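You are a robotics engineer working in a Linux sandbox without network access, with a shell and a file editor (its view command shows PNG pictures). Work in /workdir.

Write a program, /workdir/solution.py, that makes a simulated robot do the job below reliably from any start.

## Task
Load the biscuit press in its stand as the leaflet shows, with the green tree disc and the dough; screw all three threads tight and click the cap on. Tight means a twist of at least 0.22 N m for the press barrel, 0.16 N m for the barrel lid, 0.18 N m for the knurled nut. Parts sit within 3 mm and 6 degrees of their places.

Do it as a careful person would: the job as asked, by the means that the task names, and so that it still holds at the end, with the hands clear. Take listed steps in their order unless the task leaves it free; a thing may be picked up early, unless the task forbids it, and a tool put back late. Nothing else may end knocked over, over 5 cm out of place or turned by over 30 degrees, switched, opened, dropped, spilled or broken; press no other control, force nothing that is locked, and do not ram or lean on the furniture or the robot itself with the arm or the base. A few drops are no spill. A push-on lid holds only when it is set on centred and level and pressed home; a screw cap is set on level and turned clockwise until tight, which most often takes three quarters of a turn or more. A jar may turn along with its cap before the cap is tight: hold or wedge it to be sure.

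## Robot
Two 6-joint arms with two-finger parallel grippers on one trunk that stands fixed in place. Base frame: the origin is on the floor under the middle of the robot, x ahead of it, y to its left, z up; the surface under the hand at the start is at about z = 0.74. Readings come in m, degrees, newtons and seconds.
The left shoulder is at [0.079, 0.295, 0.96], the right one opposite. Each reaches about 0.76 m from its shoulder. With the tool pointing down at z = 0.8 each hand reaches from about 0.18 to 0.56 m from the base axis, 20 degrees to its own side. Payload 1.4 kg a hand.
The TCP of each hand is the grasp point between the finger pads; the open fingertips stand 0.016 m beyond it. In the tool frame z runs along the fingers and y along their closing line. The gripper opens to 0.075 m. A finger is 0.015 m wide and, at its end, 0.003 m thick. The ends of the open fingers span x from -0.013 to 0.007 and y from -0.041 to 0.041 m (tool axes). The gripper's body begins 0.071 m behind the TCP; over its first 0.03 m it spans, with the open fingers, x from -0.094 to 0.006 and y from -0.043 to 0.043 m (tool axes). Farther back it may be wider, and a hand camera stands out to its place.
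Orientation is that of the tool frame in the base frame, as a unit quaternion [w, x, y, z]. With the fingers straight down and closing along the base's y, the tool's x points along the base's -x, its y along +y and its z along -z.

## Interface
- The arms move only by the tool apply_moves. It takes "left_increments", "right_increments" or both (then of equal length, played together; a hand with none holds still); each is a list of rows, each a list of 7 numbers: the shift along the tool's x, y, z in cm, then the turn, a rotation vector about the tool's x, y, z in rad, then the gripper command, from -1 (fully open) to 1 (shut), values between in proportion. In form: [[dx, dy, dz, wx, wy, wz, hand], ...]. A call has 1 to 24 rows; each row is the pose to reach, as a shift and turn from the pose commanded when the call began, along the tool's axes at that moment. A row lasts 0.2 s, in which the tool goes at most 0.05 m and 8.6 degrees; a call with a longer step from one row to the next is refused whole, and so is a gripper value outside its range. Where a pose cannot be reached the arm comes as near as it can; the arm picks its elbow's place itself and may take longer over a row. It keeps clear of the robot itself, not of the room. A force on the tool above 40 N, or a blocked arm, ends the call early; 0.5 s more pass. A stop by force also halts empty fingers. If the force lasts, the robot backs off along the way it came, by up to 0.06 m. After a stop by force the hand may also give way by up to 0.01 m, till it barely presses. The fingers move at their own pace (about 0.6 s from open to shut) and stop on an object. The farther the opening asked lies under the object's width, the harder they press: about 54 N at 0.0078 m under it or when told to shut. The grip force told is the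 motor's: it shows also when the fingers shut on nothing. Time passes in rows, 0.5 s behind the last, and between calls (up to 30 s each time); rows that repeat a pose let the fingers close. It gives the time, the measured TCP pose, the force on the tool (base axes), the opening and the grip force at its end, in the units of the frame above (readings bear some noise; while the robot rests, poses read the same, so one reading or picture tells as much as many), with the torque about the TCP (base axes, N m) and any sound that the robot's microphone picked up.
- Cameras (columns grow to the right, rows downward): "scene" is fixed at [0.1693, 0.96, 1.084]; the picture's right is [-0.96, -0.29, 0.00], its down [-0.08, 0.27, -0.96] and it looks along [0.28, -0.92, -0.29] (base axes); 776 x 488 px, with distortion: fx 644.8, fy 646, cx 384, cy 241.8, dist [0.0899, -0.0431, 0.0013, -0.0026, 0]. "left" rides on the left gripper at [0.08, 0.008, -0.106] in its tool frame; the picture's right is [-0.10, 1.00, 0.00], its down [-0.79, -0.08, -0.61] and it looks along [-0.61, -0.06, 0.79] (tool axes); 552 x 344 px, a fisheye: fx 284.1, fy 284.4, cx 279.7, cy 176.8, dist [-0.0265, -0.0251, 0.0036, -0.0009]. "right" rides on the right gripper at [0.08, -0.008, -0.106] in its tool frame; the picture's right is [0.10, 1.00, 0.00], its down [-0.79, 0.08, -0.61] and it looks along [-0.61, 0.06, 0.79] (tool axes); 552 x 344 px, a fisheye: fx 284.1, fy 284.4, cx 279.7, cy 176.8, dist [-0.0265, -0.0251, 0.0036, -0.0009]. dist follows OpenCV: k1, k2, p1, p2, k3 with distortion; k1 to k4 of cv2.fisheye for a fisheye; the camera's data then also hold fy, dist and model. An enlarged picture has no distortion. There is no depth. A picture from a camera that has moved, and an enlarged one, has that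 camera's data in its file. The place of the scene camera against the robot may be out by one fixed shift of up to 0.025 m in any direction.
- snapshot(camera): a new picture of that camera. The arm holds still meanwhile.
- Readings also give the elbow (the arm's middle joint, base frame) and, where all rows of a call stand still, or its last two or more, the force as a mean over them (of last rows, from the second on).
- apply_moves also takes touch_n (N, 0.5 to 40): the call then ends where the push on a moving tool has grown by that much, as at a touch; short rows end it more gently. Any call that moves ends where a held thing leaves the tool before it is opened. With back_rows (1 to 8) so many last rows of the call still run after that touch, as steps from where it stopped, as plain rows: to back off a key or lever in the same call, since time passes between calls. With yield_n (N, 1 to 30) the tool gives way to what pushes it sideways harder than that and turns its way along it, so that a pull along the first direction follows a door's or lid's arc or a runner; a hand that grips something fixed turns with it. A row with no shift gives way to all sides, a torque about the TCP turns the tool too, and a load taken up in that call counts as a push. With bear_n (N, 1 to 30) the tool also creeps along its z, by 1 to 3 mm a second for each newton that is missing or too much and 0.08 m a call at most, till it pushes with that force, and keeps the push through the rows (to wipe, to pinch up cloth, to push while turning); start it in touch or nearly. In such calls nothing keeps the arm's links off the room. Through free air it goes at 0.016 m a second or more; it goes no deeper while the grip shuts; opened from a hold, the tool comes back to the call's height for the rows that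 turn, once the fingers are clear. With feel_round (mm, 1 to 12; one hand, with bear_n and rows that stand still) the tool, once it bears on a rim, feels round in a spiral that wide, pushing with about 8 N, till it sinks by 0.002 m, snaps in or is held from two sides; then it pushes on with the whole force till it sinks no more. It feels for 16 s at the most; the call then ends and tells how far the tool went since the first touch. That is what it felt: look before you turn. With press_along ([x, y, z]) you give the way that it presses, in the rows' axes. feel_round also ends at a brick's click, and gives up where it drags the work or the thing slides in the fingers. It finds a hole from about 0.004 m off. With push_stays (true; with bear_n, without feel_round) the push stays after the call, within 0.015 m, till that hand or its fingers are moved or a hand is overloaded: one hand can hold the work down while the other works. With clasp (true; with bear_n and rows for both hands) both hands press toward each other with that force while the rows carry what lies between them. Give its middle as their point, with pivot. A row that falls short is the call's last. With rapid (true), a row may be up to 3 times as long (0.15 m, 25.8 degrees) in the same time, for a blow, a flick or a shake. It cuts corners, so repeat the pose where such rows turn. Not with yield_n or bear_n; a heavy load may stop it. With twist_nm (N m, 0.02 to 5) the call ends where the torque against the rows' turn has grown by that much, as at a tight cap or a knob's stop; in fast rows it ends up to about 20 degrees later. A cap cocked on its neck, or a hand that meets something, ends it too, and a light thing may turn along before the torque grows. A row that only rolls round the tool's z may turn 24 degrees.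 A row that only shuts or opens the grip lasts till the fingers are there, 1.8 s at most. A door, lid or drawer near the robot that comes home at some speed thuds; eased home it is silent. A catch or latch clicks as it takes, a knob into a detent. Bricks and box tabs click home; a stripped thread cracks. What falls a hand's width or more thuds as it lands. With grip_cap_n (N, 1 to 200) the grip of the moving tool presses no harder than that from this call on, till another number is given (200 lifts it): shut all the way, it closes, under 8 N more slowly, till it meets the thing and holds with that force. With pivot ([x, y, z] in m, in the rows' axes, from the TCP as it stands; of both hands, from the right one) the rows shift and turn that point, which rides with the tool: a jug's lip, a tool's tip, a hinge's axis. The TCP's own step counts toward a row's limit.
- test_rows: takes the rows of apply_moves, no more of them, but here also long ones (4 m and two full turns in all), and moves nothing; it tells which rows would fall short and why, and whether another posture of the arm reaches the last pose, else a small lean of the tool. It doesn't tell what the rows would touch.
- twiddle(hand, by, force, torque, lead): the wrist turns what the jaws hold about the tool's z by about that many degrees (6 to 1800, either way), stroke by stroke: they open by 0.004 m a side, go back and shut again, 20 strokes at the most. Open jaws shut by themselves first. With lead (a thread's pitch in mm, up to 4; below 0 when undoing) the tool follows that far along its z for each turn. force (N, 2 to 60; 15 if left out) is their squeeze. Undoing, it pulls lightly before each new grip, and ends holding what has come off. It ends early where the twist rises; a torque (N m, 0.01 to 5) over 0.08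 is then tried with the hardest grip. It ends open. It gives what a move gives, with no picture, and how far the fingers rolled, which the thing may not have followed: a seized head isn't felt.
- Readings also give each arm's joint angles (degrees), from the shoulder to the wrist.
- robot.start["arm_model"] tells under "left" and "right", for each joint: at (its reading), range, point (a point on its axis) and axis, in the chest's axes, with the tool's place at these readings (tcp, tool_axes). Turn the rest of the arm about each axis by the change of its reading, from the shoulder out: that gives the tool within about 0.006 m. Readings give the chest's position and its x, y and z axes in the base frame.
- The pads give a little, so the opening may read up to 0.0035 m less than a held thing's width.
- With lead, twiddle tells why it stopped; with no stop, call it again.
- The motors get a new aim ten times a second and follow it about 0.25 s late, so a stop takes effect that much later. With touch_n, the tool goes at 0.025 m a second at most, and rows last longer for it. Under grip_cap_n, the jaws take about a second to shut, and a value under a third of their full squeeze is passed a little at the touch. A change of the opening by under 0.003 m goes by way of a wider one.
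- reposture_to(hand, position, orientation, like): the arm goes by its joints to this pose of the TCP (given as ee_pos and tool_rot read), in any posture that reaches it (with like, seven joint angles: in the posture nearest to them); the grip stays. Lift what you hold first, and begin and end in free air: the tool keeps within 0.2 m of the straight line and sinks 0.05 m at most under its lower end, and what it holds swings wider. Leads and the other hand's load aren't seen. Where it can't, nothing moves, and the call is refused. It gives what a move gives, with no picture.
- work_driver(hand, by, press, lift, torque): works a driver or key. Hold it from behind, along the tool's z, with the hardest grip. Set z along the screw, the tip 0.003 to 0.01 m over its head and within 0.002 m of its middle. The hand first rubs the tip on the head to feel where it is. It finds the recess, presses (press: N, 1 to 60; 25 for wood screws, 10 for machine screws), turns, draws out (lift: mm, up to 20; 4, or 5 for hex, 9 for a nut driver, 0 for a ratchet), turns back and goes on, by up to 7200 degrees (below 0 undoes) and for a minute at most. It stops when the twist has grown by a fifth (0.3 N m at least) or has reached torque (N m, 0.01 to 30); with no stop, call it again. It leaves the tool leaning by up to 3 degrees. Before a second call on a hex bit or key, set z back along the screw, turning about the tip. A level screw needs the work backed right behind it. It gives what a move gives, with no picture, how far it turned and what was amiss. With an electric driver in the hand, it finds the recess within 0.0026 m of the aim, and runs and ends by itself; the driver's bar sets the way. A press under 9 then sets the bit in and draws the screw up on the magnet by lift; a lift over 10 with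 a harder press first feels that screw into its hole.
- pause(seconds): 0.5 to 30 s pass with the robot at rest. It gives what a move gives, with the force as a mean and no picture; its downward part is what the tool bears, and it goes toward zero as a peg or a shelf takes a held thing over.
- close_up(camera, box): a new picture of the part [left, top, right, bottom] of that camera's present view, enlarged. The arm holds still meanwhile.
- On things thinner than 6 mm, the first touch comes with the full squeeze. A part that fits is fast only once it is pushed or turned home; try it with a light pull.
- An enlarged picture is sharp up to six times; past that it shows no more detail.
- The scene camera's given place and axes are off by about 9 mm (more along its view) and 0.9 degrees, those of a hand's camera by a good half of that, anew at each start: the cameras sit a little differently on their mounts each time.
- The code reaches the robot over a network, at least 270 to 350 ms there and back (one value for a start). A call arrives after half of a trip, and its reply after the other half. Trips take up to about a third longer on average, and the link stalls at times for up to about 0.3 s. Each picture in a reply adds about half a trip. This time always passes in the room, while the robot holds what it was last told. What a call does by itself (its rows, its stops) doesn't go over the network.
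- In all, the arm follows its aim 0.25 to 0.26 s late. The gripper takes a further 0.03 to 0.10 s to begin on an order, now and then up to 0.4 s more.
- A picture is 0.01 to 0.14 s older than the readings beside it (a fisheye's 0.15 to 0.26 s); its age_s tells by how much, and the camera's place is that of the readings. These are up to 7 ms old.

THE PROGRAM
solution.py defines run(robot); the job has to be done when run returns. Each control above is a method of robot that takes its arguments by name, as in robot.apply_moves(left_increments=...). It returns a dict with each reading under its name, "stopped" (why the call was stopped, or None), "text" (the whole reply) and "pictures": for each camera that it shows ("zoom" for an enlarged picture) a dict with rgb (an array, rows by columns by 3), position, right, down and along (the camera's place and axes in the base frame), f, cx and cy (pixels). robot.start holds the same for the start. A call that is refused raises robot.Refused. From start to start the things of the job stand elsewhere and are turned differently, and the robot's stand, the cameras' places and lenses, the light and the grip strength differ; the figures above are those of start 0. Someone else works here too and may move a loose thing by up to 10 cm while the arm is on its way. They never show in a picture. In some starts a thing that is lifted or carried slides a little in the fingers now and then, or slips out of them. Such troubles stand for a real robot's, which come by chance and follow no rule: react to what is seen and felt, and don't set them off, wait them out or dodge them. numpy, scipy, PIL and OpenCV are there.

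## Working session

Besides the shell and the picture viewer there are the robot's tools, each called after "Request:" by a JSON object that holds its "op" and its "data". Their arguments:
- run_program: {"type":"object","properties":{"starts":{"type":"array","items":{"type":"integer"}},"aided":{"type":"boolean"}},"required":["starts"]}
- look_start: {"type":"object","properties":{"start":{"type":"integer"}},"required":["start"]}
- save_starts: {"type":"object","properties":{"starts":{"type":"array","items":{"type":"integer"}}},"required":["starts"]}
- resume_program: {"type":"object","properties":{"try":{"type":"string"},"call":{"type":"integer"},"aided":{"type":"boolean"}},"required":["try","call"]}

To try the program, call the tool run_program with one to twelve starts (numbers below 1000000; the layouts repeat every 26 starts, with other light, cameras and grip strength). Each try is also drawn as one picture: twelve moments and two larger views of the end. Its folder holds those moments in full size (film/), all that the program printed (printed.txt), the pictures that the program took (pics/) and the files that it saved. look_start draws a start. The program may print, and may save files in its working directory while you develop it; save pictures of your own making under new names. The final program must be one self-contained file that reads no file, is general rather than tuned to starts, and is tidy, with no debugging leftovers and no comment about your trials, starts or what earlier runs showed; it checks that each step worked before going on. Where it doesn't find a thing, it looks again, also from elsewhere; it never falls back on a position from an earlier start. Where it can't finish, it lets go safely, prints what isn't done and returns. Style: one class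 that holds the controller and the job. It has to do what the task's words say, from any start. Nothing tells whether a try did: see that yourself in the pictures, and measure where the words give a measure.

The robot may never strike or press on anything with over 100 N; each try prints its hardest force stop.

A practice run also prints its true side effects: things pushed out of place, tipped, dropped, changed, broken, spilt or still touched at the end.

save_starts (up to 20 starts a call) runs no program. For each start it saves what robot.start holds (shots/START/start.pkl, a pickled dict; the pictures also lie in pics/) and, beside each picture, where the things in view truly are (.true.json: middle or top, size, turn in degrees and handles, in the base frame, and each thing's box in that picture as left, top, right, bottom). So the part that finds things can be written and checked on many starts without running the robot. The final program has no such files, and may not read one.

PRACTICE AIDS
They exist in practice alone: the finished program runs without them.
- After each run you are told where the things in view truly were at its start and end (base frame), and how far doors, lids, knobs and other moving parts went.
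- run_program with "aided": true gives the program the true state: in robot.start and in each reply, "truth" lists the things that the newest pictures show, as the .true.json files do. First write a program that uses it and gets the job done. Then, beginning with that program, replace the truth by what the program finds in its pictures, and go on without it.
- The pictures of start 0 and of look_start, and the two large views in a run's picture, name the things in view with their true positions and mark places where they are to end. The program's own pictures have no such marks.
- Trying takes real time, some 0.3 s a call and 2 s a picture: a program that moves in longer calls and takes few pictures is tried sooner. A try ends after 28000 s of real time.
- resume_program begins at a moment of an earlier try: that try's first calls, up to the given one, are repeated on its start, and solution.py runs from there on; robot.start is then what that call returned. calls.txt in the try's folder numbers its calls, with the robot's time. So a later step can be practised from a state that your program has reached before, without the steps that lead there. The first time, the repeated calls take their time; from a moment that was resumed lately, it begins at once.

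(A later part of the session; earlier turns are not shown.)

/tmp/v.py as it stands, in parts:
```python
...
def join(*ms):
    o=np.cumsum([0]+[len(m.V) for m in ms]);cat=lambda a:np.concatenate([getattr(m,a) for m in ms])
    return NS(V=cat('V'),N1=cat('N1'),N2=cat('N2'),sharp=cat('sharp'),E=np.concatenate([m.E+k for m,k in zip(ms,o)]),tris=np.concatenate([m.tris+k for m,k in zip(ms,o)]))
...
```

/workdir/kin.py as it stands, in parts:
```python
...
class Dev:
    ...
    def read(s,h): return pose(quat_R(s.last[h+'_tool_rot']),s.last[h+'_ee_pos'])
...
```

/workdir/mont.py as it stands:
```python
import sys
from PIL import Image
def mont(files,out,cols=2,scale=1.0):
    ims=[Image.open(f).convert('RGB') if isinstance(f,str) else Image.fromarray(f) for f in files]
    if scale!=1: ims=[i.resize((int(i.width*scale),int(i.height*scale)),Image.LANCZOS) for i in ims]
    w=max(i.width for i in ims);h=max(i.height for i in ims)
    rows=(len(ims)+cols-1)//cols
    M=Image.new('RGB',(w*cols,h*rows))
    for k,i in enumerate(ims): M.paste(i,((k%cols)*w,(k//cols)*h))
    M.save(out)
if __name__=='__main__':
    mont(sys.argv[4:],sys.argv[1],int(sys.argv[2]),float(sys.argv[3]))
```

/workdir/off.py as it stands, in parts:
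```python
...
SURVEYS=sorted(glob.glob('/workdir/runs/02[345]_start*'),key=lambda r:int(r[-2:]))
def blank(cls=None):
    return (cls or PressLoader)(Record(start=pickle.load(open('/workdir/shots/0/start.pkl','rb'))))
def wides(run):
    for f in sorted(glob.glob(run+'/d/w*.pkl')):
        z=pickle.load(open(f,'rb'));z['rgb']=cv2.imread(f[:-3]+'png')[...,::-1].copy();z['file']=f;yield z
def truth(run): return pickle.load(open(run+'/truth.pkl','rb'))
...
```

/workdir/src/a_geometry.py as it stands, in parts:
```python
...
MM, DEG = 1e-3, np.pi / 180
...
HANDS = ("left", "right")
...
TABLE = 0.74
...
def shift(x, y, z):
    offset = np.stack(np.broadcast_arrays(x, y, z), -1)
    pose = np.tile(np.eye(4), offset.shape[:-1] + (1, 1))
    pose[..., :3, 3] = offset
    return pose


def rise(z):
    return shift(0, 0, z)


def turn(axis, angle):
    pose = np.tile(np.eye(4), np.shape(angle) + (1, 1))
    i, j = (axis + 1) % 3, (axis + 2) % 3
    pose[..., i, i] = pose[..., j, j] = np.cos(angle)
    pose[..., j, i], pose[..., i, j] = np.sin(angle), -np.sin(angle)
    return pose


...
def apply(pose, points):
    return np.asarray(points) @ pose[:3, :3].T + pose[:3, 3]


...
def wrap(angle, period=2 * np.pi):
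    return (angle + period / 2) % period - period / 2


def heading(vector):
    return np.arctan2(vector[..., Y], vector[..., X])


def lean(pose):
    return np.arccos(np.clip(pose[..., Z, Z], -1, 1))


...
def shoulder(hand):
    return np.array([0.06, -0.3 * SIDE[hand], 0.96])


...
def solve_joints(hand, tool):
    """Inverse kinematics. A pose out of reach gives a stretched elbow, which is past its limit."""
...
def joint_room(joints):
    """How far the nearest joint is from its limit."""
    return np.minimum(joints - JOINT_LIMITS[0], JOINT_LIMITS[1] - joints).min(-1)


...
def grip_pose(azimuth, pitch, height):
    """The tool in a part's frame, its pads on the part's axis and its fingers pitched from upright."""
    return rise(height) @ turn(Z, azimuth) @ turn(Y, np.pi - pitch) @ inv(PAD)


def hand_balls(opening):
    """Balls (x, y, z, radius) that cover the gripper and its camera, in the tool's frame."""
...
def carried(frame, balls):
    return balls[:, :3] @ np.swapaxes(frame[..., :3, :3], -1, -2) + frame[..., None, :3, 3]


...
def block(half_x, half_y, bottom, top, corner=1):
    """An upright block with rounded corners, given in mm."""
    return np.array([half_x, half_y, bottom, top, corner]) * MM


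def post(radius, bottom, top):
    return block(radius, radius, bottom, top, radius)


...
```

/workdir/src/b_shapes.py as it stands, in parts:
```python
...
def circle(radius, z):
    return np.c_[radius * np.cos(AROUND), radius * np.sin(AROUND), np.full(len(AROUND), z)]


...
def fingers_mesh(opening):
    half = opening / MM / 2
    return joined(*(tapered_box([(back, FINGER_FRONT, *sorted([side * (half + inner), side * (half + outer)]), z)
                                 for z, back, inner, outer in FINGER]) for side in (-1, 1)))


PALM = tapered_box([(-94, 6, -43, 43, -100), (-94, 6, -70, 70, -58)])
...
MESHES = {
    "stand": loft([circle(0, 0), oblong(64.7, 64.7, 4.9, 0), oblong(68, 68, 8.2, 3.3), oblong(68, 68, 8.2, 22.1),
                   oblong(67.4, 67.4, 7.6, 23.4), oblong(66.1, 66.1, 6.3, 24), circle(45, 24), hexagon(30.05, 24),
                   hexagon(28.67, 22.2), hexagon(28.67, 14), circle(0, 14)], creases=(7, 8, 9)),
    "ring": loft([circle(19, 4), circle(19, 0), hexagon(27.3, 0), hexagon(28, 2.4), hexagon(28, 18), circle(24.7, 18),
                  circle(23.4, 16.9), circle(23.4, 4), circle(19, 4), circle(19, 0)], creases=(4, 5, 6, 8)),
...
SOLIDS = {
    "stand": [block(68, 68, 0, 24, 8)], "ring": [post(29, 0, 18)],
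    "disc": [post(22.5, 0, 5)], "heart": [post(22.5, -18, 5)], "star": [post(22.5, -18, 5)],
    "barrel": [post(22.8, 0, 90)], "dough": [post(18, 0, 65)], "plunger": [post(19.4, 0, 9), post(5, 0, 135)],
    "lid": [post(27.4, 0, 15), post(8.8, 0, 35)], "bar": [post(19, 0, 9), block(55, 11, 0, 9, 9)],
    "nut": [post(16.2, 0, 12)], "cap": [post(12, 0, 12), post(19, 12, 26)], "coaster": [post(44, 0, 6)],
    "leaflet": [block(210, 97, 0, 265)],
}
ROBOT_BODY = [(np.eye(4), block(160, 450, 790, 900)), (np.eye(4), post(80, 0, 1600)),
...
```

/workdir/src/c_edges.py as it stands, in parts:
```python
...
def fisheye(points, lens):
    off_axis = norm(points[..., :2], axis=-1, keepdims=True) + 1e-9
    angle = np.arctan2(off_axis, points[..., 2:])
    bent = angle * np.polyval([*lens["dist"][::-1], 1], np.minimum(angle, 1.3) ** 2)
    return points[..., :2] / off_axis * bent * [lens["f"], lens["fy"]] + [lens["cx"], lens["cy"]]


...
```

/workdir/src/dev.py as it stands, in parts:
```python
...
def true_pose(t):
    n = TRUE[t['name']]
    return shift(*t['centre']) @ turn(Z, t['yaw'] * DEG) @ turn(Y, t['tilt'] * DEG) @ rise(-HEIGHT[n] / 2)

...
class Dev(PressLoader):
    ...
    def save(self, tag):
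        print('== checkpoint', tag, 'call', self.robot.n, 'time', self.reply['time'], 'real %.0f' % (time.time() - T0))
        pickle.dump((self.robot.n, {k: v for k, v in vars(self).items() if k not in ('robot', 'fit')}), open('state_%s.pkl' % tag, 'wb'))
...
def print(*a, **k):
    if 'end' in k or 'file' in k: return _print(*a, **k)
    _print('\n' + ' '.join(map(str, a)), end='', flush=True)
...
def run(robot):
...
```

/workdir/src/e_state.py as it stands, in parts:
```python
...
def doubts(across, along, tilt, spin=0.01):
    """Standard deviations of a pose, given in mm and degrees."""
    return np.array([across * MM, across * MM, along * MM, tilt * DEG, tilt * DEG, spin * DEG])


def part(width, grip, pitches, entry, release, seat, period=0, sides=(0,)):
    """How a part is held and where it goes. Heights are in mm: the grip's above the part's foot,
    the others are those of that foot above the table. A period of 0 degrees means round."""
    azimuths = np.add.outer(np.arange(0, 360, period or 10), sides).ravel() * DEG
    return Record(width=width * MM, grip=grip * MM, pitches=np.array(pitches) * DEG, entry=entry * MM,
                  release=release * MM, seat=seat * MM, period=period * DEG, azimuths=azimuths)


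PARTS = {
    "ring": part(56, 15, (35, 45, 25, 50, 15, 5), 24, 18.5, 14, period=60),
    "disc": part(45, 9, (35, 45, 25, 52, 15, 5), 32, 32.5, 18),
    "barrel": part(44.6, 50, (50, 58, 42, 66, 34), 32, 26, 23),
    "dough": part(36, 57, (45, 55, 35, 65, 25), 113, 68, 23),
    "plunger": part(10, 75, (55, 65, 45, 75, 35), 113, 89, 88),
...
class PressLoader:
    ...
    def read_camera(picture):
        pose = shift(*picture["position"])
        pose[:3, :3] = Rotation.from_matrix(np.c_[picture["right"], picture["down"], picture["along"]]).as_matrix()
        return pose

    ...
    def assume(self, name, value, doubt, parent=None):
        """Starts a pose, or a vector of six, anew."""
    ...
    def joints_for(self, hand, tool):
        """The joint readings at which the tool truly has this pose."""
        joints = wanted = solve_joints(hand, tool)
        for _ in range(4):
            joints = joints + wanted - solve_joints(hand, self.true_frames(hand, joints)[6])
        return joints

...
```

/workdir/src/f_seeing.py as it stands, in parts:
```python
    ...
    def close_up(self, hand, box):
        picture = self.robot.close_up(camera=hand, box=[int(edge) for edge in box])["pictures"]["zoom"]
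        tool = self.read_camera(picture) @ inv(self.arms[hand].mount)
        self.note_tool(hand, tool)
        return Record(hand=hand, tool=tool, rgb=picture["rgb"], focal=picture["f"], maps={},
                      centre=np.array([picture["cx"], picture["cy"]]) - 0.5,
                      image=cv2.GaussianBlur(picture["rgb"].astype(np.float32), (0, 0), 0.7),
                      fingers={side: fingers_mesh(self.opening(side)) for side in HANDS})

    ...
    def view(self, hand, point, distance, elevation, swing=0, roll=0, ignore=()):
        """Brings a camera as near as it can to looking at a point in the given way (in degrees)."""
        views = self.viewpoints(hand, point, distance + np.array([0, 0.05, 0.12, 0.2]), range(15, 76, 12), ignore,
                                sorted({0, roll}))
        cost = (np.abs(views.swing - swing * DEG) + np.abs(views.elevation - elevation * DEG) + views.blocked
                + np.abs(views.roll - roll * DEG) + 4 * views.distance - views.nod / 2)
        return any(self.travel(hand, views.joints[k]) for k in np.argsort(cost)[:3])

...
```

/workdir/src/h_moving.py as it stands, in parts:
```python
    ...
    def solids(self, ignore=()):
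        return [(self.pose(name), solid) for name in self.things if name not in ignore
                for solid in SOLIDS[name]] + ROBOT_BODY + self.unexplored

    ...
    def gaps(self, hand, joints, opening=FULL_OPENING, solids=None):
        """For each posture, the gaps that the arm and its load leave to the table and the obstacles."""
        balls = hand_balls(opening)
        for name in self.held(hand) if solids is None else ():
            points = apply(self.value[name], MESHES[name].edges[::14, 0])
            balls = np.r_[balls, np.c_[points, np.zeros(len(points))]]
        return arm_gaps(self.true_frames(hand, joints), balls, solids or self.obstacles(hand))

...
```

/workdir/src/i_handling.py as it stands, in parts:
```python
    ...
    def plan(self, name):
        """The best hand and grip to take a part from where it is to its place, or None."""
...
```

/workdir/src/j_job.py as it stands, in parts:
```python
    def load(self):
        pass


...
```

```bash
cd /workdir && cat > src/d_colours.py <<'EOF'

# ----------------------------------------------------------------------- spotting things by colour

def paint(hue, saturation, value, height=0, radius=0, tilts=(0,), floors=(0,)):
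    """What a thing looks like: ranges of colour (degrees, per cent) in a patch round a point of its
    axis (mm), and how it may rest: its tilts (degrees) and its heights above the table (mm)."""
    return Record(hue=hue, saturation=saturation, value=value, spot=np.array([0, 0, height]) * MM, radius=radius * MM,
                  tilts=np.array(tilts) * DEG, floors=np.array(floors) * MM)


BLUISH = paint((180, 240), (7, 50), (25, 95))
TABLE_RGB = np.array([102, 115, 128], np.float32)
TABLE_PAINT = paint((195, 225), (13, 28), (42, 58))
PAINTS = {
    "stand": paint((15, 50), (7, 24), (52, 85), 20, 75),
    "heart": paint((-20, 15), (25, 55), (45, 130), 4, 22, floors=(18,)),
    "star": paint((34, 60), (50, 100), (55, 130), 4, 22, floors=(18,)),
    "disc": paint((105, 160), (25, 75), (25, 90), 4, 22, floors=(18, 0)),
    "lid": paint((-12, 10), (48, 100), (25, 110), 14, 28),
    "coaster": paint((0, 70), (0, 16), (64, 130), 5, 44),
    "dough": paint((32, 50), (28, 56), (40, 130), 33, 25, tilts=(0, 90), floors=(0, 6)),
    "nut": paint((32, 56), (48, 100), (20, 110), 7, 17),
    "cap": paint((0, 360), (0, 22), (8, 33), 17, 19),
    "bar": paint((0, 360), (0, 22), (8, 33), 6, 28),
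    "plunger": paint((0, 70), (0, 16), (58, 130), 6, 19),
    "barrel": paint((-35, 14), (11, 70), (22, 62), 75, 24),
    "ring": paint((0, 360), (0, 12), (40, 130), 14, 31),
}
CELL = 4 * MM
CELLS = np.stack(np.meshgrid(np.arange(0.05, 0.95, CELL), np.arange(-0.75, 0.75, CELL), TABLE), -1)[:, :, 0]


def as_hsv(rgb):
    return cv2.cvtColor(rgb / np.float32(255), cv2.COLOR_RGB2HSV) * np.float32([1, 100, 100])


def painted(hsv, colour):
    hue, saturation, value = np.moveaxis(hsv, -1, 0)
    return ((((hue - colour.hue[0]) % 360 <= colour.hue[1] - colour.hue[0]) | (saturation < 4))
            & (saturation == np.clip(saturation, *colour.saturation)) & (value == np.clip(value, *colour.value)))


def balanced(rgb, free):
    """A picture with light and colour cast taken out, so that the table looks the same all over."""
    rgb = rgb.astype(np.float32)
    even = cv2.morphologyEx(rgb.sum(2), cv2.MORPH_GRADIENT, np.ones((7, 7))) < 0.1 * rgb.sum(2)
    table = np.dstack([rgb, np.ones_like(free)]) * (painted(as_hsv(rgb), BLUISH) & even & free)[..., None]
    local = cv2.GaussianBlur(table, (0, 0), 25) + 0.03 * table.mean((0, 1)) + 1e-6 * np.float32([*TABLE_RGB, 1])
    return rgb * TABLE_RGB * local[..., 3:] / local[..., :3]


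def from_above(view, masks, height=0):
    """Masks of a wide view, laid out on the cells of a plane this high above the table."""
    pixels = fisheye(apply(inv(view.camera) @ rise(height), CELLS), view.lens).astype(np.float32)
    return [cv2.remap((mask & view.free).astype(np.float32), pixels, None, cv2.INTER_LINEAR) for mask in masks]


def share(cells, zone):
    return cv2.filter2D(cells, -1, zone / zone.sum())


def colour_spots(view, name):
    """Points, best first, where a wide view has a patch of a thing's colour and size on the table."""
    colour = PAINTS[name]
    mine, table, free = from_above(view, [painted(view.hsv, colour), painted(view.hsv, TABLE_PAINT), True],
                                   colour.spot[Z])
    reach = int((colour.radius + 0.045) / CELL)
    away = np.hypot(*np.mgrid[-reach:reach + 1, -reach:reach + 1]) * CELL - colour.radius
    around = (away > 0.012) & (away < 0.045)
    score = share(mine, away < 0) - 1.5 * share(mine, around) / (share(free, around) + 0.01)
    score *= np.clip(3 * share(table, around) / (share(free, around) + 0.1) - 0.8, 0, 1)
    score = cv2.GaussianBlur(score, (0, 0), 1)
    peaks = (score > (0.06 if name == "barrel" else 0.2)) & (score == cv2.dilate(score, np.ones((reach, reach))))
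    return (CELLS + colour.spot)[peaks][np.argsort(-score[peaks])]


def resting_poses(name, eye, spot):
    """The ways in which a thing may rest with its coloured patch on the ray from an eye to a spot."""
    colour = PAINTS[name]
    for tilt, floor in product(colour.tilts, colour.floors):
        period = {"stand": 180, "bar": 180, "ring": 60}.get(name, 360 if np.sin(tilt) > 0.01 else 1)
        for yaw in np.arange(0, period, 10) * DEG:
            pose = turn(Z, yaw) @ turn(Y, tilt)
            pose = rise(TABLE + floor - apply(pose, MESHES[name].edges)[..., Z].min()) @ pose
            mark = apply(pose, colour.spot)
            yield shift(*eye + (spot - eye) * (mark - eye)[Z] / (spot - eye)[Z] - mark) @ pose


def leaflet_pose(bare):
    """Where the leaflet's easel stands: a notch of its width in the far side of the bare table."""
    bare, best = bare.astype(np.float32), (-np.inf, None)
    down, across = np.mgrid[-70:71, -70:71] * CELL
    for yaw in np.arange(-150, -29, 4) * DEG:
        x, y = np.abs(across * np.cos(yaw) + down * np.sin(yaw)), down * np.cos(yaw) - across * np.sin(yaw)
        score = (share(bare, (x < 0.21) & (y < 0) & (y > -0.03)) - 2 * share(bare, (x < 0.21) & (y > 0) & (y < 0.08))
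                 + share(bare, (x > 0.21) & (x < 0.25) & (y > 0) & (y < 0.08)))
        if score.max() > best[0]:
            best = score.max(), shift(*CELLS.reshape(-1, 3)[score.argmax()]) @ turn(Z, yaw) @ shift(0, 0.193, 0)
    return best[1]

EOF
cat > c16.py <<'EOF'
from off import *
from multiprocessing import Pool
def cover(v,pts):
    m=np.zeros(v.free.shape,np.uint8)
    for f in pts: cv2.fillConvexPoly(m,cv2.convexHull(fisheye(apply(inv(v.camera),f),v.lens).round().astype(np.int32)),1)
    v.free&=cv2.dilate(m,np.ones((7,7)))==0
def mkview(z):
    v=Record(rgb=z['rgb'],camera=z['camera'],lens=z['lens'],free=z['rgb'].max(2)>8)
    cover(v,apply(z['poses'][z['hand']],np.r_[fingers_mesh(.075).faces,PALM.faces]));v.hsv=as_hsv(balanced(v.rgb,v.free));return v
def one(run):
    T=truth(run);out=[];bare=0
    for z in wides(run):
        v=mkview(z)
        if z['tag']!='raw': bare=bare|(from_above(v,[painted(v.hsv,TABLE_PAINT)])[0]>.5)
        for n in PAINTS:
            if n not in T or (n!='stand' and z['tag']=='raw'): continue
            p=apply(true_pose(T[n]),PAINTS[n].spot);c=apply(inv(v.camera),p);u=fisheye(c,v.lens)
            vis=15<u[0]<537 and 15<u[1]<330 and v.free[int(u[1])-10:int(u[1])+10,int(u[0])-10:int(u[0])+10].mean()>.9 and norm(c)<.7
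            P=colour_spots(v,n);du=norm(fisheye(apply(inv(v.camera),P),v.lens)-u,axis=1)*norm(c)/284 if len(P) else np.zeros(0)
            hit=du<(.1 if n=='stand' else .035)
            if vis: out.append((n,int(hit.argmax()) if hit.any() else -1,du[hit.argmax()] if hit.any() else 0,z['file'][-14:-4],(~hit).sum()))
            if hit.any(): cover(v,[apply(true_pose(T[n]),MESHES[n].edges[:,0])+(P[hit.argmax()]-p)*[1,1,0]])
    L=leaflet_pose(bare)@shift(0,-.0965,0)
    return out,(run[-2:],L[:2,3],round(heading(L[:,X])/DEG),T.get('leaflet') and (T['leaflet']['centre'],T['leaflet']['yaw'])),bare,L
if __name__=='__main__':
    with Pool() as p: O=p.map(one,SURVEYS)
    R=sum((o[0] for o in O),[]);ims=[]
    for o in O:
        if o[1][3]: print(*o[1])
        im=np.dstack([o[2]*200]*3).astype(np.uint8);cv2.polylines(im,[((apply(o[3],np.array([[-210,-96,0],[210,-96,0],[210,96,0],[-210,96,0]])*MM)-CELLS[0,0])[:,:2]/CELL).astype(np.int32)],True,(255,0,0),2);ims.append(im)
    from mont import mont;mont(ims,'v/a.png',13,.55)
    for n in PAINTS:
        r=[x for x in R if x[0]==n]
        if r: print(n,len(r),'rank',np.bincount([x[1]+1 for x in r]),'err',np.percentile([x[2] for x in r],[50,95])*1e3,'false/view %.1f'%np.mean([x[4] for x in r]),[x[3] for x in r if x[1]<0][:5])
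EOF
time python3 c16.py
```

```text
54 [0.79 0.03] -86 ([0.796, 0.032, 0.873], -85.0)
56 [0.75 0.23] -38 ([0.762, 0.231, 0.873], -42.0)
59 [ 0.8  -0.07] -94 ([0.825, -0.073, 0.873], -96.0)
61 [ 0.72 -0.01] -106 ([0.714, -0.011, 0.873], -104.0)
62 [0.79 0.05] -86 ([0.802, 0.05, 0.873], -87.0)
64 [0.64 0.33] -42 ([0.644, 0.32, 0.873], -48.0)
72 [ 0.72 -0.17] -86 ([0.727, -0.168, 0.873], -88.0)
73 [ 0.81 -0.06] -94 ([0.816, -0.055, 0.873], -93.0)
75 [0.65 0.21] -98 ([0.66, 0.213, 0.873], -99.0)
77 [0.78 0.09] -94 ([0.786, 0.087, 0.873], -93.0)
stand 185 rank [  1 184] err [ 8.85 35.7 ] false/view 5.4 ['61/d/w0050']
heart 96 rank [ 6 88  2] err [ 8.58 16.62] false/view 0.1 ['59/d/w0044', '61/d/w0050', '62/d/w0027', '62/d/w0044', '72/d/w0052']
star 62 rank [ 1 61] err [ 8.19 17.03] false/view 0.0 ['60/d/w0029']
disc 85 rank [26 59] err [ 5.31 17.29] false/view 0.0 ['54/d/w0022', '54/d/w0051', '55/d/w0043', '55/d/w0052', '60/d/w0017']
lid 94 rank [ 0 94] err [ 7.74 16.17] false/view 0.0 []
coaster 46 rank [ 2 44] err [ 6.17 14.33] false/view 0.1 ['56/d/w0041', '64/d/w0051']
dough 56 rank [ 2 53  1] err [11.27 23.31] false/view 0.0 ['75/d/w0020', '75/d/w0044']
nut 81 rank [ 1 79  1] err [ 6.61 16.38] false/view 0.2 ['63/d/w0049']
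cap 92 rank [ 0 87  5] err [ 6.57 16.96] false/view 2.6 []
bar 83 rank [ 0 80  3] err [ 6.86 18.34] false/view 1.2 []
plunger 102 rank [  0 100   1   1] err [ 5.91 14.47] false/view 1.0 []
barrel 79 rank [ 7 64  8] err [13.82 23.97] false/view 0.7 ['58/d/w0029', '60/d/w0017', '60/d/w0023', '60/d/w0046', '68/d/w0051']
ring 94 rank [ 1 79 13  1] err [ 5.68 13.69] false/view 0.6 ['75/d/w0050']
real	0m50.877s
user	1m31.956s
sys	0m2.091s
```

View /workdir/v/a.png

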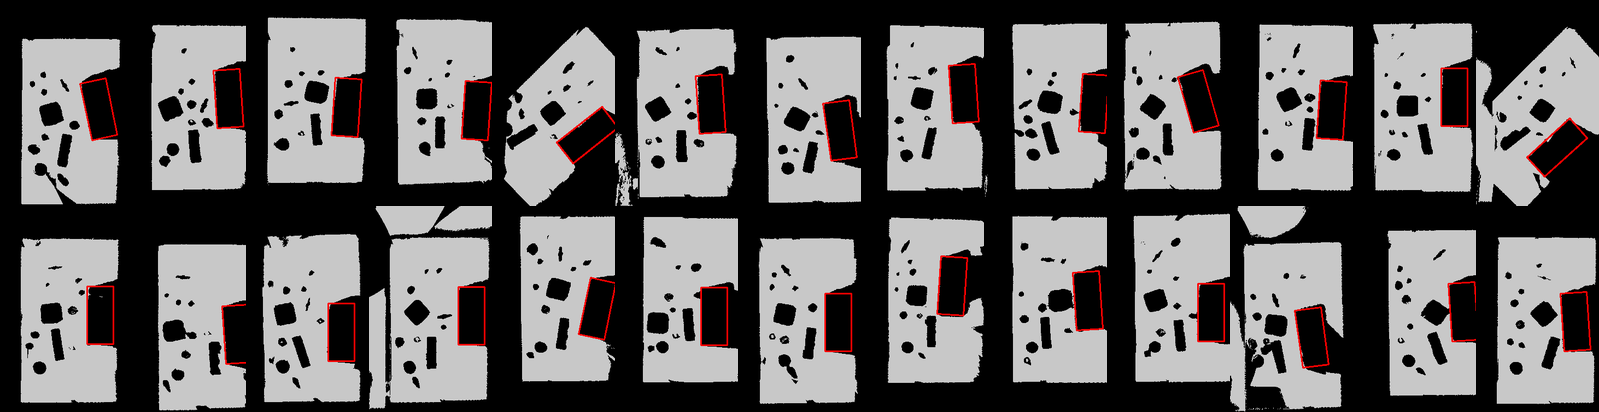

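```bash
cd /workdir && sed -i 's/(share(free, around) + 0.1) - 0.8, 0, 1)/(share(free, around) + 0.1) - 0.3, 0, 1)/' src/d_colours.py && python3 - <<'EOF'
import re
p='src/b_shapes.py';s=open(p).read()
s=s.replace('''    "leaflet": [block(210, 97, 0, 265)],
''','''    "disc rest": [block(115, 32, 0, 18)], "leaflet": [block(215, 193 - 48 * k, 0, 66 * k + 50) for k in range(4)],
''').replace('"heart": [post(22.5, -18, 5)], "star": [post(22.5, -18, 5)]','"heart": [post(22.5, 0, 5)], "star": [post(22.5, 0, 5)]')
open(p,'w').write(s)
p='src/e_state.py';s=open(p).read()
s=s.replace('part(36, 57, (45, 55, 35, 65, 25), 113, 68, 23)','part(36, 60, (45, 55, 35, 65, 25, 15), 113, 70, 23)')
open(p,'w').write(s)
EOF
cat > c20.py <<'EOF'
from c16 import *
def layout(run):
    T=truth(run);bare=0
    for z in wides(run):
        if z['tag']!='raw': v=mkview(z);bare=bare|(from_above(v,[painted(v.hsv,TABLE_PAINT)])[0]>.5)
    P={n:true_pose(t) for n,t in T.items()};P['leaflet']=leaflet_pose(bare)
    a,b=P['heart'][:3,3],P['star'][:3,3];P['disc rest']=shift(*(a+b)[:2]/2,TABLE)@turn(Z,heading(a-b))
    return P,bare>0
with Pool() as p: pickle.dump(p.map(layout,SURVEYS),open('layouts.pkl','wb'))
EOF
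python3 c20.py; cat > c21.py <<'EOF'
from off import *
from multiprocessing import Pool
L=pickle.load(open('layouts.pkl','rb'))
def one(k):
    d=blank();d.unexplored=[]
    for n,p in L[k][0].items(): d.assume(n,p,doubts(1,1,1))
    s='%2d %s '%(k,d.pose('stand')[:2,3])
    for n in PARTS:
        p=d.plan(n);s+='%s:%s '%(n[:4],'%s%2.0f/%3.1f'%(p.hand[0],180-lean(p.grip)/DEG,p.cost) if p else '-------')
        d.assume(n,rise(PARTS[n].seat)@turn(Z,90*DEG*(n=='bar')),doubts(1,1,1),'stand')
    return s
with Pool() as p: print('\n'.join(p.map(one,range(26))))
EOF
time python3 c21.py
```

```text
multiprocessing.pool.RemoteTraceback: 
"""
Traceback (most recent call last):
  File "/workdir/c20.py", line 7, in layout
    a,b=P['heart'][:3,3],P['star'][:3,3];P['disc rest']=shift(*(a+b)[:2]/2,TABLE)@turn(Z,heading(a-b))
        ~^^^^^^^^^
KeyError: 'heart'
"""

The above exception was the direct cause of the following exception:

Traceback (most recent call last):
  File "/workdir/c20.py", line 9, in <module>
    with Pool() as p: pickle.dump(p.map(layout,SURVEYS),open('layouts.pkl','wb'))
                                  ~~~~~^^^^^^^^^^^^^^^^
KeyError: 'heart'
Traceback (most recent call last):
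  File "/workdir/c21.py", line 3, in <module>
    L=pickle.load(open('layouts.pkl','rb'))
                  ~~~~^^^^^^^^^^^^^^^^^^^^
FileNotFoundError: [Errno 2] No such file or directory: 'layouts.pkl'

real	0m0.296s
user	0m0.450s
sys	0m0.048s
```

```bash
cd /workdir && python3 - <<'EOF'
from off import *
for r in SURVEYS:
    T=truth(r);m=[n for n in PAINTS if n not in T]
    if m: print(r,m,{n:T[n]['centre'] for n in('disc','star','barrel','stand') if n in T})
EOF
python3 mont.py v/b.png 4 0.7 runs/024_start60/d/w*.png
```

```text
/workdir/runs/024_start66 ['heart', 'star'] {'disc': [0.72, 0.36, 0.76], 'barrel': [0.653, 0.169, 0.785], 'stand': [0.423, 0.158, 0.752]}
```

```bash
cd /workdir && sed -i "s/^    a,b=P\['heart'\]/    if 'heart' not in P: P['heart'],P['star']=shift(0,-.078,0)@P['disc'],shift(0,.078,0)@P['disc']\n&/" c20.py && python3 c20.py && time python3 c21.py
```

```text
 0 [0.42 0.08] ring:l15/3.7 disc:l35/4.2 barr:r50/0.0 doug:l45/0.5 plun:l55/0.0 lid:l52/0.9 bar:r51/3.8 nut:l48/3.2 cap:l45/0.6 
 1 [0.39 0.04] ring:l45/5.9 disc:l35/4.2 barr:l50/0.0 doug:------- plun:r55/0.0 lid:r52/0.9 bar:l48/4.0 nut:r48/3.1 cap:r45/0.6 
 2 [ 0.56 -0.08] ring:r35/2.5 disc:l35/4.3 barr:r50/0.0 doug:r45/0.5 plun:r55/0.0 lid:l52/0.9 bar:l51/4.4 nut:r48/3.4 cap:r45/0.6 
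 3 [ 0.47 -0.03] ring:r35/2.5 disc:l35/4.2 barr:l50/0.0 doug:l45/0.5 plun:r55/0.0 lid:l52/0.9 bar:r48/4.8 nut:r48/2.9 cap:r45/0.6 
 4 [0.5  0.07] ring:r35/3.2 disc:r35/4.4 barr:l50/0.1 doug:r45/0.5 plun:r55/0.0 lid:r52/0.9 bar:------- nut:r51/4.1 cap:------- 
 5 [0.35 0.04] ring:l35/2.7 disc:l35/4.2 barr:r50/0.0 doug:r45/0.5 plun:r55/0.0 lid:l52/0.9 bar:r48/4.9 nut:r48/3.2 cap:r45/0.6 
 6 [0.47 0.12] ring:l35/2.7 disc:l35/4.2 barr:l50/0.0 doug:l45/0.5 plun:r55/0.0 lid:r52/1.0 bar:r51/4.2 nut:l48/2.9 cap:l45/0.6 
 7 [ 0.51 -0.03] ring:r35/2.7 disc:l35/4.1 barr:l50/0.0 doug:r45/0.5 plun:r55/0.0 lid:r52/0.9 bar:r48/4.7 nut:l48/2.9 cap:l45/0.6 
 8 [ 0.52 -0.  ] ring:l35/2.9 disc:l35/4.2 barr:l50/0.0 doug:r45/0.5 plun:l55/0.0 lid:r52/0.9 bar:l51/4.5 nut:r48/3.3 cap:r45/0.6 
 9 [0.37 0.03] ring:r35/4.5 disc:l35/4.2 barr:l50/0.2 doug:l15/6.5 plun:l55/0.0 lid:l52/0.9 bar:r48/6.4 nut:l48/2.9 cap:r45/0.6 
10 [ 0.47 -0.03] ring:r35/2.8 disc:l35/4.1 barr:r50/0.0 doug:r45/0.5 plun:l55/0.0 lid:l52/0.9 bar:r48/5.4 nut:r48/2.9 cap:r45/0.6 
11 [0.44 0.02] ring:l35/2.5 disc:l35/4.3 barr:r50/0.0 doug:r45/0.5 plun:r55/0.0 lid:r52/0.9 bar:r48/4.0 nut:l48/2.9 cap:r45/0.6 
12 [0.53 0.05] ring:r35/3.4 disc:r35/4.1 barr:l50/0.0 doug:r45/0.5 plun:r55/0.0 lid:r52/0.9 bar:------- nut:r48/3.5 cap:r45/0.6 
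13 [0.43 0.03] ring:r35/2.5 disc:l35/4.2 barr:l50/0.0 doug:r45/0.5 plun:r55/0.0 lid:r52/0.9 bar:r51/3.9 nut:r48/3.0 cap:r45/0.6 
14 [0.42 0.16] ring:l35/2.7 disc:l45/4.5 barr:l50/0.0 doug:l45/0.5 plun:l55/0.0 lid:l52/1.0 bar:r51/4.0 nut:l48/2.8 cap:r45/0.6 
15 [0.32 0.04] ring:r35/2.7 disc:l35/4.1 barr:r50/0.0 doug:l45/0.5 plun:r55/0.0 lid:r52/1.2 bar:l48/4.4 nut:l48/4.0 cap:r45/0.6 
16 [0.4  0.03] ring:r35/2.9 disc:l35/4.2 barr:r50/0.0 doug:l45/0.5 plun:l55/0.0 lid:l52/0.9 bar:l51/3.9 nut:r48/3.3 cap:r45/0.6 
17 [ 0.52 -0.14] ring:r35/2.7 disc:l45/4.4 barr:l50/0.0 doug:r55/0.8 plun:r55/0.3 lid:r52/1.2 bar:r48/4.8 nut:r48/2.8 cap:r52/1.0 
18 [0.36 0.1 ] ring:r35/2.6 disc:l35/4.3 barr:l50/0.0 doug:r45/0.5 plun:r55/0.0 lid:r52/0.9 bar:r51/4.1 nut:r48/2.9 cap:r45/0.9 
19 [0.39 0.04] ring:l25/3.6 disc:l35/4.1 barr:r50/0.0 doug:l65/4.9 plun:l55/0.0 lid:r52/0.9 bar:r48/4.3 nut:l48/3.0 cap:r45/0.6 
20 [ 0.46 -0.1 ] ring:l35/2.6 disc:l35/4.1 barr:l50/0.0 doug:l45/0.5 plun:l55/0.0 lid:l52/0.9 bar:r48/4.4 nut:l48/2.9 cap:r45/0.7 
21 [ 0.6  -0.06] ring:r35/2.5 disc:r45/4.3 barr:l50/0.3 doug:l55/0.8 plun:l55/0.0 lid:r52/0.9 bar:r51/3.9 nut:r48/3.1 cap:r45/0.6 
22 [ 0.41 -0.06] ring:r35/2.7 disc:l35/4.2 barr:l50/0.0 doug:r55/0.8 plun:l55/0.0 lid:r52/0.9 bar:r48/3.9 nut:l48/2.9 cap:r45/0.6 
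23 [0.39 0.12] ring:------- disc:l35/4.1 barr:r50/0.0 doug:l65/5.3 plun:r55/0.0 lid:l52/1.2 bar:r51/3.9 nut:r48/2.9 cap:l52/1.6 
24 [0.63 0.03] ring:r45/2.8 disc:l45/4.4 barr:r50/0.0 doug:l45/0.5 plun:l55/0.0 lid:l52/0.9 bar:------- nut:l51/3.1 cap:l52/1.0 
25 [0.54 0.04] ring:r35/2.6 disc:l35/4.1 barr:r50/0.0 doug:r45/0.5 plun:l55/0.0 lid:l52/0.9 bar:------- nut:r48/3.3 cap:l45/0.6 
real	0m9.625s
user	0m17.519s
sys	0m0.134s
```

```bash
cd /workdir && python3 - <<'EOF'
from off import *
L=pickle.load(open('layouts.pkl','rb'));R=[]
for k,(P,b) in enumerate(L):
    for n in PARTS:
        r=[norm((P[n][:3,3]-shoulder(h))[:2]) for h in HANDS];h=HANDS[int(np.argmin(r))]
        R.append((round(min(r),3),k,n,P[n][:2,3],round(wrap(heading(P[n][:,X])-heading(P[n][:3,3]-shoulder(h)),np.pi)/DEG)))
for r in sorted(R,key=lambda r:-r[0])[:12]: print(*r)
for p in (45,48,51,54,57,60):
    r=np.arange(.55,.8,.002);T=shift(.06+r,-.3,TABLE)@grip_pose(0,p*DEG,.015);ok=joint_room(solve_joints('right',T))>DEG
    print(p,r[ok].max().round(3),'lowest',((carried(T[0],hand_balls(.05))[:,2]-hand_balls(.05)[:,3]).min()-TABLE-.015)*1e3)
for k,n in ((23,'ring'),(1,'dough'),(9,'dough'),(19,'dough'),(1,'ring')):
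    P=L[k][0];print(k,n,P[n][:3,3],P[n][:3,2],round(heading(P[n][:,X])/DEG),{m:(P[m]-P[n])[:2,3] for m in P if m!=n and norm((P[m]-P[n])[:2,3])<.16})
for s in (4,30): print([ (t['name'],t['centre']) for f in glob.glob('shots/%d/pics/*.true.json'%s) for t in __import__('json').load(open(f)) if 'stand' in t['name']][:1])
EOF
```

```text
0.714 4 cap [ 0.76 -0.14] -22
0.695 4 nut [ 0.69 -0.01] 45
0.694 12 bar [ 0.75 -0.3 ] 64
0.675 17 cap [ 0.73 -0.33] -37
0.667 8 barrel [0.69 0.07] -57
0.663 14 disc [0.72 0.36] 82
0.656 22 plunger [0.67 0.06] -9
0.647 1 bar [0.64 0.02] -40
0.641 3 barrel [0.64 0.02] -54
0.631 12 nut [ 0.69 -0.21] -78
0.626 10 plunger [0.63 0.04] 54
0.622 1 ring [0.66 0.14] 13
45 0.678 lowest -7.921587022609241
48 0.69 lowest -7.881072090520233
51 0.7 lowest -7.822944635283421
54 0.708 lowest -13.949276961038745
57 0.718 lowest -22.05318781626174
60 0.726 lowest -30.143248234922858
23 ring [0.22 0.24 0.74] [0. 0. 1.] -165 {'dough': array([0.07, 0.03]), 'barrel': array([ 0.1 , -0.01]), 'coaster': array([0.04, 0.14])}
1 dough [0.38 0.43 0.76] [-0.83 -0.56  0.  ] -146 {'coaster': array([ 0.03, -0.1 ])}
9 dough [0.2  0.44 0.74] [0. 0. 1.] -57 {'coaster': array([ 0.1 , -0.07])}
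19 dough [0.41 0.47 0.76] [ 0.87 -0.5   0.  ] -30 {'coaster': array([-0.02, -0.1 ])}
1 ring [0.66 0.14 0.74] [0. 0. 1.] -2 {'bar': array([-0.02, -0.12]), 'barrel': array([-0.11, -0.  ]), 'heart': array([-0.1 ,  0.09])}Traceback (most recent call last):
  File "<stdin>", line 13, in <module>
TypeError: string indices must be integers, not 'str'
```

```bash
cd /workdir && cat > c22.py <<'EOF'
from off import *
L=pickle.load(open('layouts.pkl','rb'))
def why(k,n,h,azs,ps,g):
    d=blank();d.unexplored=[]
    for m,p in L[k][0].items(): d.assume(m,p,doubts(1,1,1))
    names=['table']+[m for m in d.things if m!=n for s in SOLIDS[m]]+['plate','trunk','shl','shr','own']
    for az in azs:
      for p in ps:
        T=d.pose(n)@grip_pose(az*DEG,p*DEG,g*MM);q=d.joints_for(h,T[None]);G=d.gaps(h,q,PARTS[n].width+.019,d.solids([n]))[0]
        print(k,n,h,az,p,(q[0]/DEG).round(),'room %.0f'%(joint_room(q)[0]/DEG),[(names[i],round(float(G[i])*1e3)) for i in np.argsort(G)[:3]])
why(1,'dough','left',(0,180),(45,65,85),60)
why(23,'ring','right',(240,),(15,25,35,45),15)
why(23,'ring','left',(60,120,180,240),(-15,0,15),15)
EOF
python3 c22.py; python3 mont.py v/b.png 3 1 runs/024_start64/d/w0026.png runs/025_start75/d/w0025.png shots/23/pics/*scene.png 2>&1 | tail -1; ls runs/025_start75/d/w*png
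```

```text
1 dough left 0 45 [  -5.   54.  174.  -89.  110. -159.] room -41 [('plate', -32), ('shl', -15), ('table', 1)]
1 dough left 0 65 [ -11.   17.  165.  -25.   99. -159.] room -41 [('table', 10), ('plate', 33), ('coaster', 33)]
1 dough left 0 85 [ -17.   15.  146.   14.   91. -163.] room -45 [('table', 11), ('coaster', 33), ('plate', 64)]
1 dough left 180 45 [ -5. 123. 106. 171. 110. -21.] room -83 [('table', -168), ('own', -9), ('coaster', 27)]
1 dough left 180 65 [-11. 130.  81. 172.  99. -21.] room -84 [('table', -228), ('own', -2), ('coaster', 28)]
1 dough left 180 85 [-17. 138.  50. 177.  91. -17.] room -89 [('table', -264), ('own', 1), ('coaster', 29)]
23 ring right 240 15 [74. 84. 14. 66. 90. -1.] room -8 [('plate', -7), ('table', 7), ('barrel', 11)]
23 ring right 240 25 [74. 65. 55. 35. 89. -1.] room 33 [('plate', -7), ('table', 7), ('barrel', 12)]
23 ring right 240 35 [73. 56. 76. 12. 89. -1.] room 52 [('plate', -9), ('table', 7), ('barrel', 12)]
23 ring right 240 45 [73. 51. 91. -9. 89. -1.] room 52 [('plate', -12), ('table', 7), ('barrel', 16)]
23 ring left 60 -15 [ 46.  17. 151.  20. 103. -58.] room 21 [('plate', -22), ('table', 7), ('barrel', 25)]
23 ring left 60 0 [ 34.   7. 157.  17.  90. -71.] room 15 [('plate', -21), ('table', 9), ('barrel', 15)]
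23 ring left 60 15 [ 18.   3. 159.  17.  75. -86.] room 13 [('plate', -15), ('table', 8), ('barrel', 10)]
23 ring left 120 -15 [ 28.  26. 135.  33.  94. -16.] room 37 [('barrel', -22), ('plate', 0), ('table', 7)]
23 ring left 120 0 [ 25.  12. 149.  18.  90. -20.] room 23 [('plate', -25), ('barrel', -16), ('shl', 5)]
23 ring left 120 15 [ 19.  -0. 163.   4.  83. -25.] room 9 [('plate', -46), ('shl', -10), ('barrel', 2)]
23 ring left 180 -15 [  8.  25. 137.  32.  84.  22.] room 35 [('barrel', -23), ('plate', -10), ('table', 7)]
23 ring left 180 0 [ 12.  12. 150.  18.  90.  27.] room 22 [('plate', -35), ('barrel', -10), ('table', 9)]
23 ring left 180 15 [ 20.   0. 162.   5.  99.  34.] room 10 [('plate', -62), ('shl', 4), ('table', 8)]
23 ring left 240 -15 [ -9.  15. 154.  17.  76.  65.] room 18 [('plate', 6), ('dough', 6), ('table', 7)]
23 ring left 240 0 [  4.   6. 158.  16.  90.  79.] room 14 [('plate', 1), ('table', 9), ('barrel', 11)]
23 ring left 240 15 [ 20.   4. 158.  20. 105.  95.] room 14 [('plate', -4), ('table', 8), ('barrel', 10)]
runs/025_start75/d/w0003.png
runs/025_start75/d/w0017.png
runs/025_start75/d/w0020.png
runs/025_start75/d/w0025.png
runs/025_start75/d/w0030.png
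runs/025_start75/d/w0044.png
runs/025_start75/d/w0048.png
runs/025_start75/d/w0050.png
```

```bash
cd /workdir && cat > c23.py <<'EOF'
from off import *
from mont import mont
ims=[]
B=eval(sys.argv[1])
def edges(x,y,z0,z1): return [((x,-y,z),(x,y,z)) for z in (z0,z1)]+[((x,s*y,z1),(-x,s*y,z1)) for s in (-1,1)]
for r,k in (('75',25),('75',50),('71',24),('71',3)):
    run=[x for x in SURVEYS if x.endswith(r)][0];z=min(wides(run),key=lambda z:abs(int(z['file'][-8:-4])-k));im=np.clip(z['rgb']*1.7,0,255).astype(np.uint8);print(z['camera'][:3,3])
    for a,b in edges(*B):
        for u in fisheye(apply(inv(z['camera']),np.linspace(a,b,40)*MM),z['lens']): cv2.circle(im,tuple(u.astype(int)),1,(255,0,255),-1)
    ims.append(im)
for s in (0,2):
    p=pickle.load(open('shots/%d/start.pkl'%s,'rb'))['pictures']['scene'];im=p['rgb'].copy();C=PressLoader.read_camera(p)
    for a,b in edges(*B):
        for c in apply(inv(C),np.linspace(a,b,40)*MM): cv2.circle(im,tuple((c[:2]/c[2]*p['f']+[p['cx'],p['cy']]).astype(int)),2,(255,0,255),-1)
    ims.append(cv2.resize(im,(552,344),interpolation=cv2.INTER_AREA))
mont(ims,'v/a.png',3)
EOF
python3 c23.py 160,450,790,900
```

```text
[0.14 0.22 1.11]
[ 0.14 -0.21  1.11]
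[0.2  0.33 1.11]
[0.2  0.21 1.13]
```

View /workdir/v/a.png

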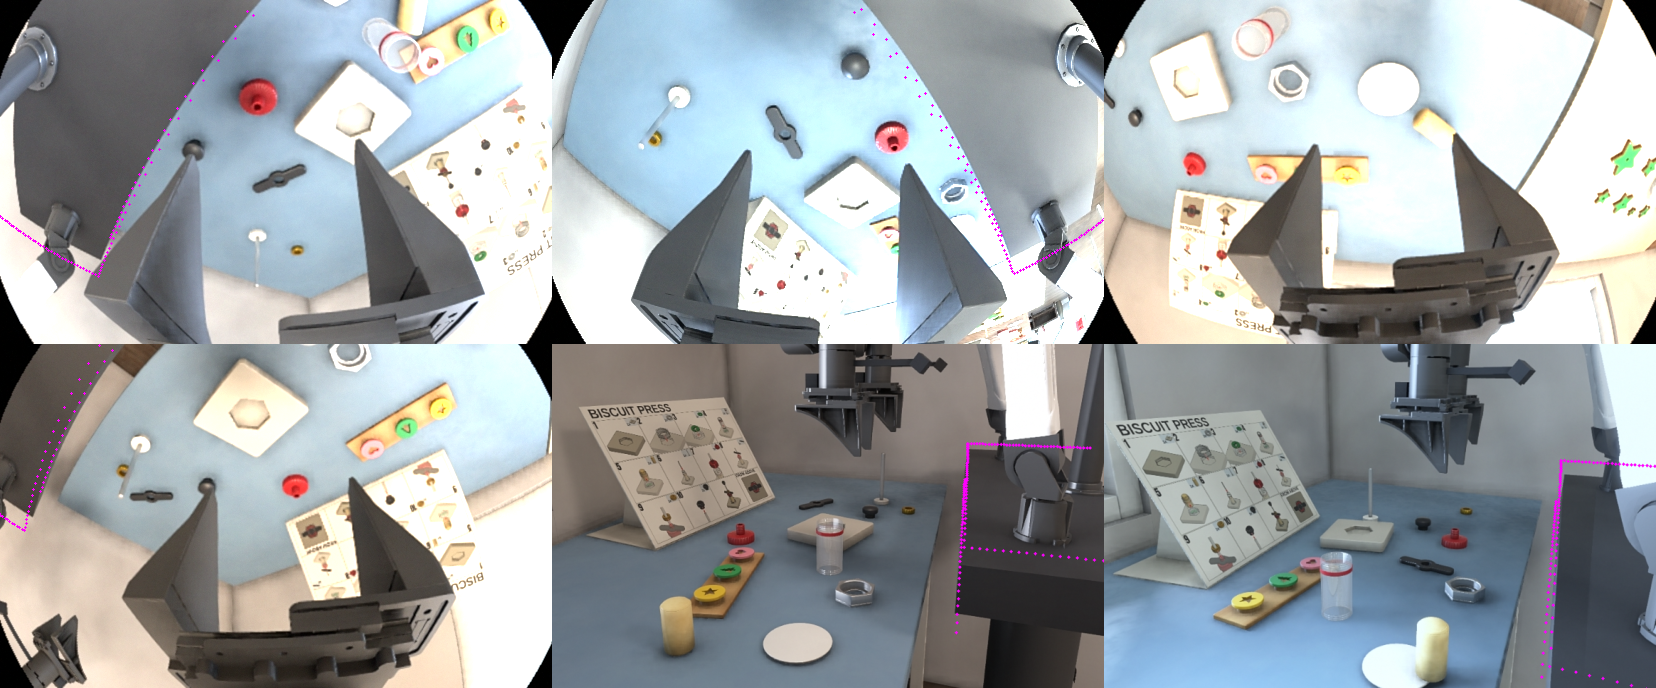

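```bash
cd /workdir && python3 c23.py 150,440,830,890 && python3 -c "
from PIL import Image
i=Image.open('v/a.png');i.resize((1242,516),Image.LANCZOS).save('v/a.png')"
```

```text
[0.14 0.22 1.11]
[ 0.14 -0.21  1.11]
[0.2  0.33 1.11]
[0.2  0.21 1.13]
```

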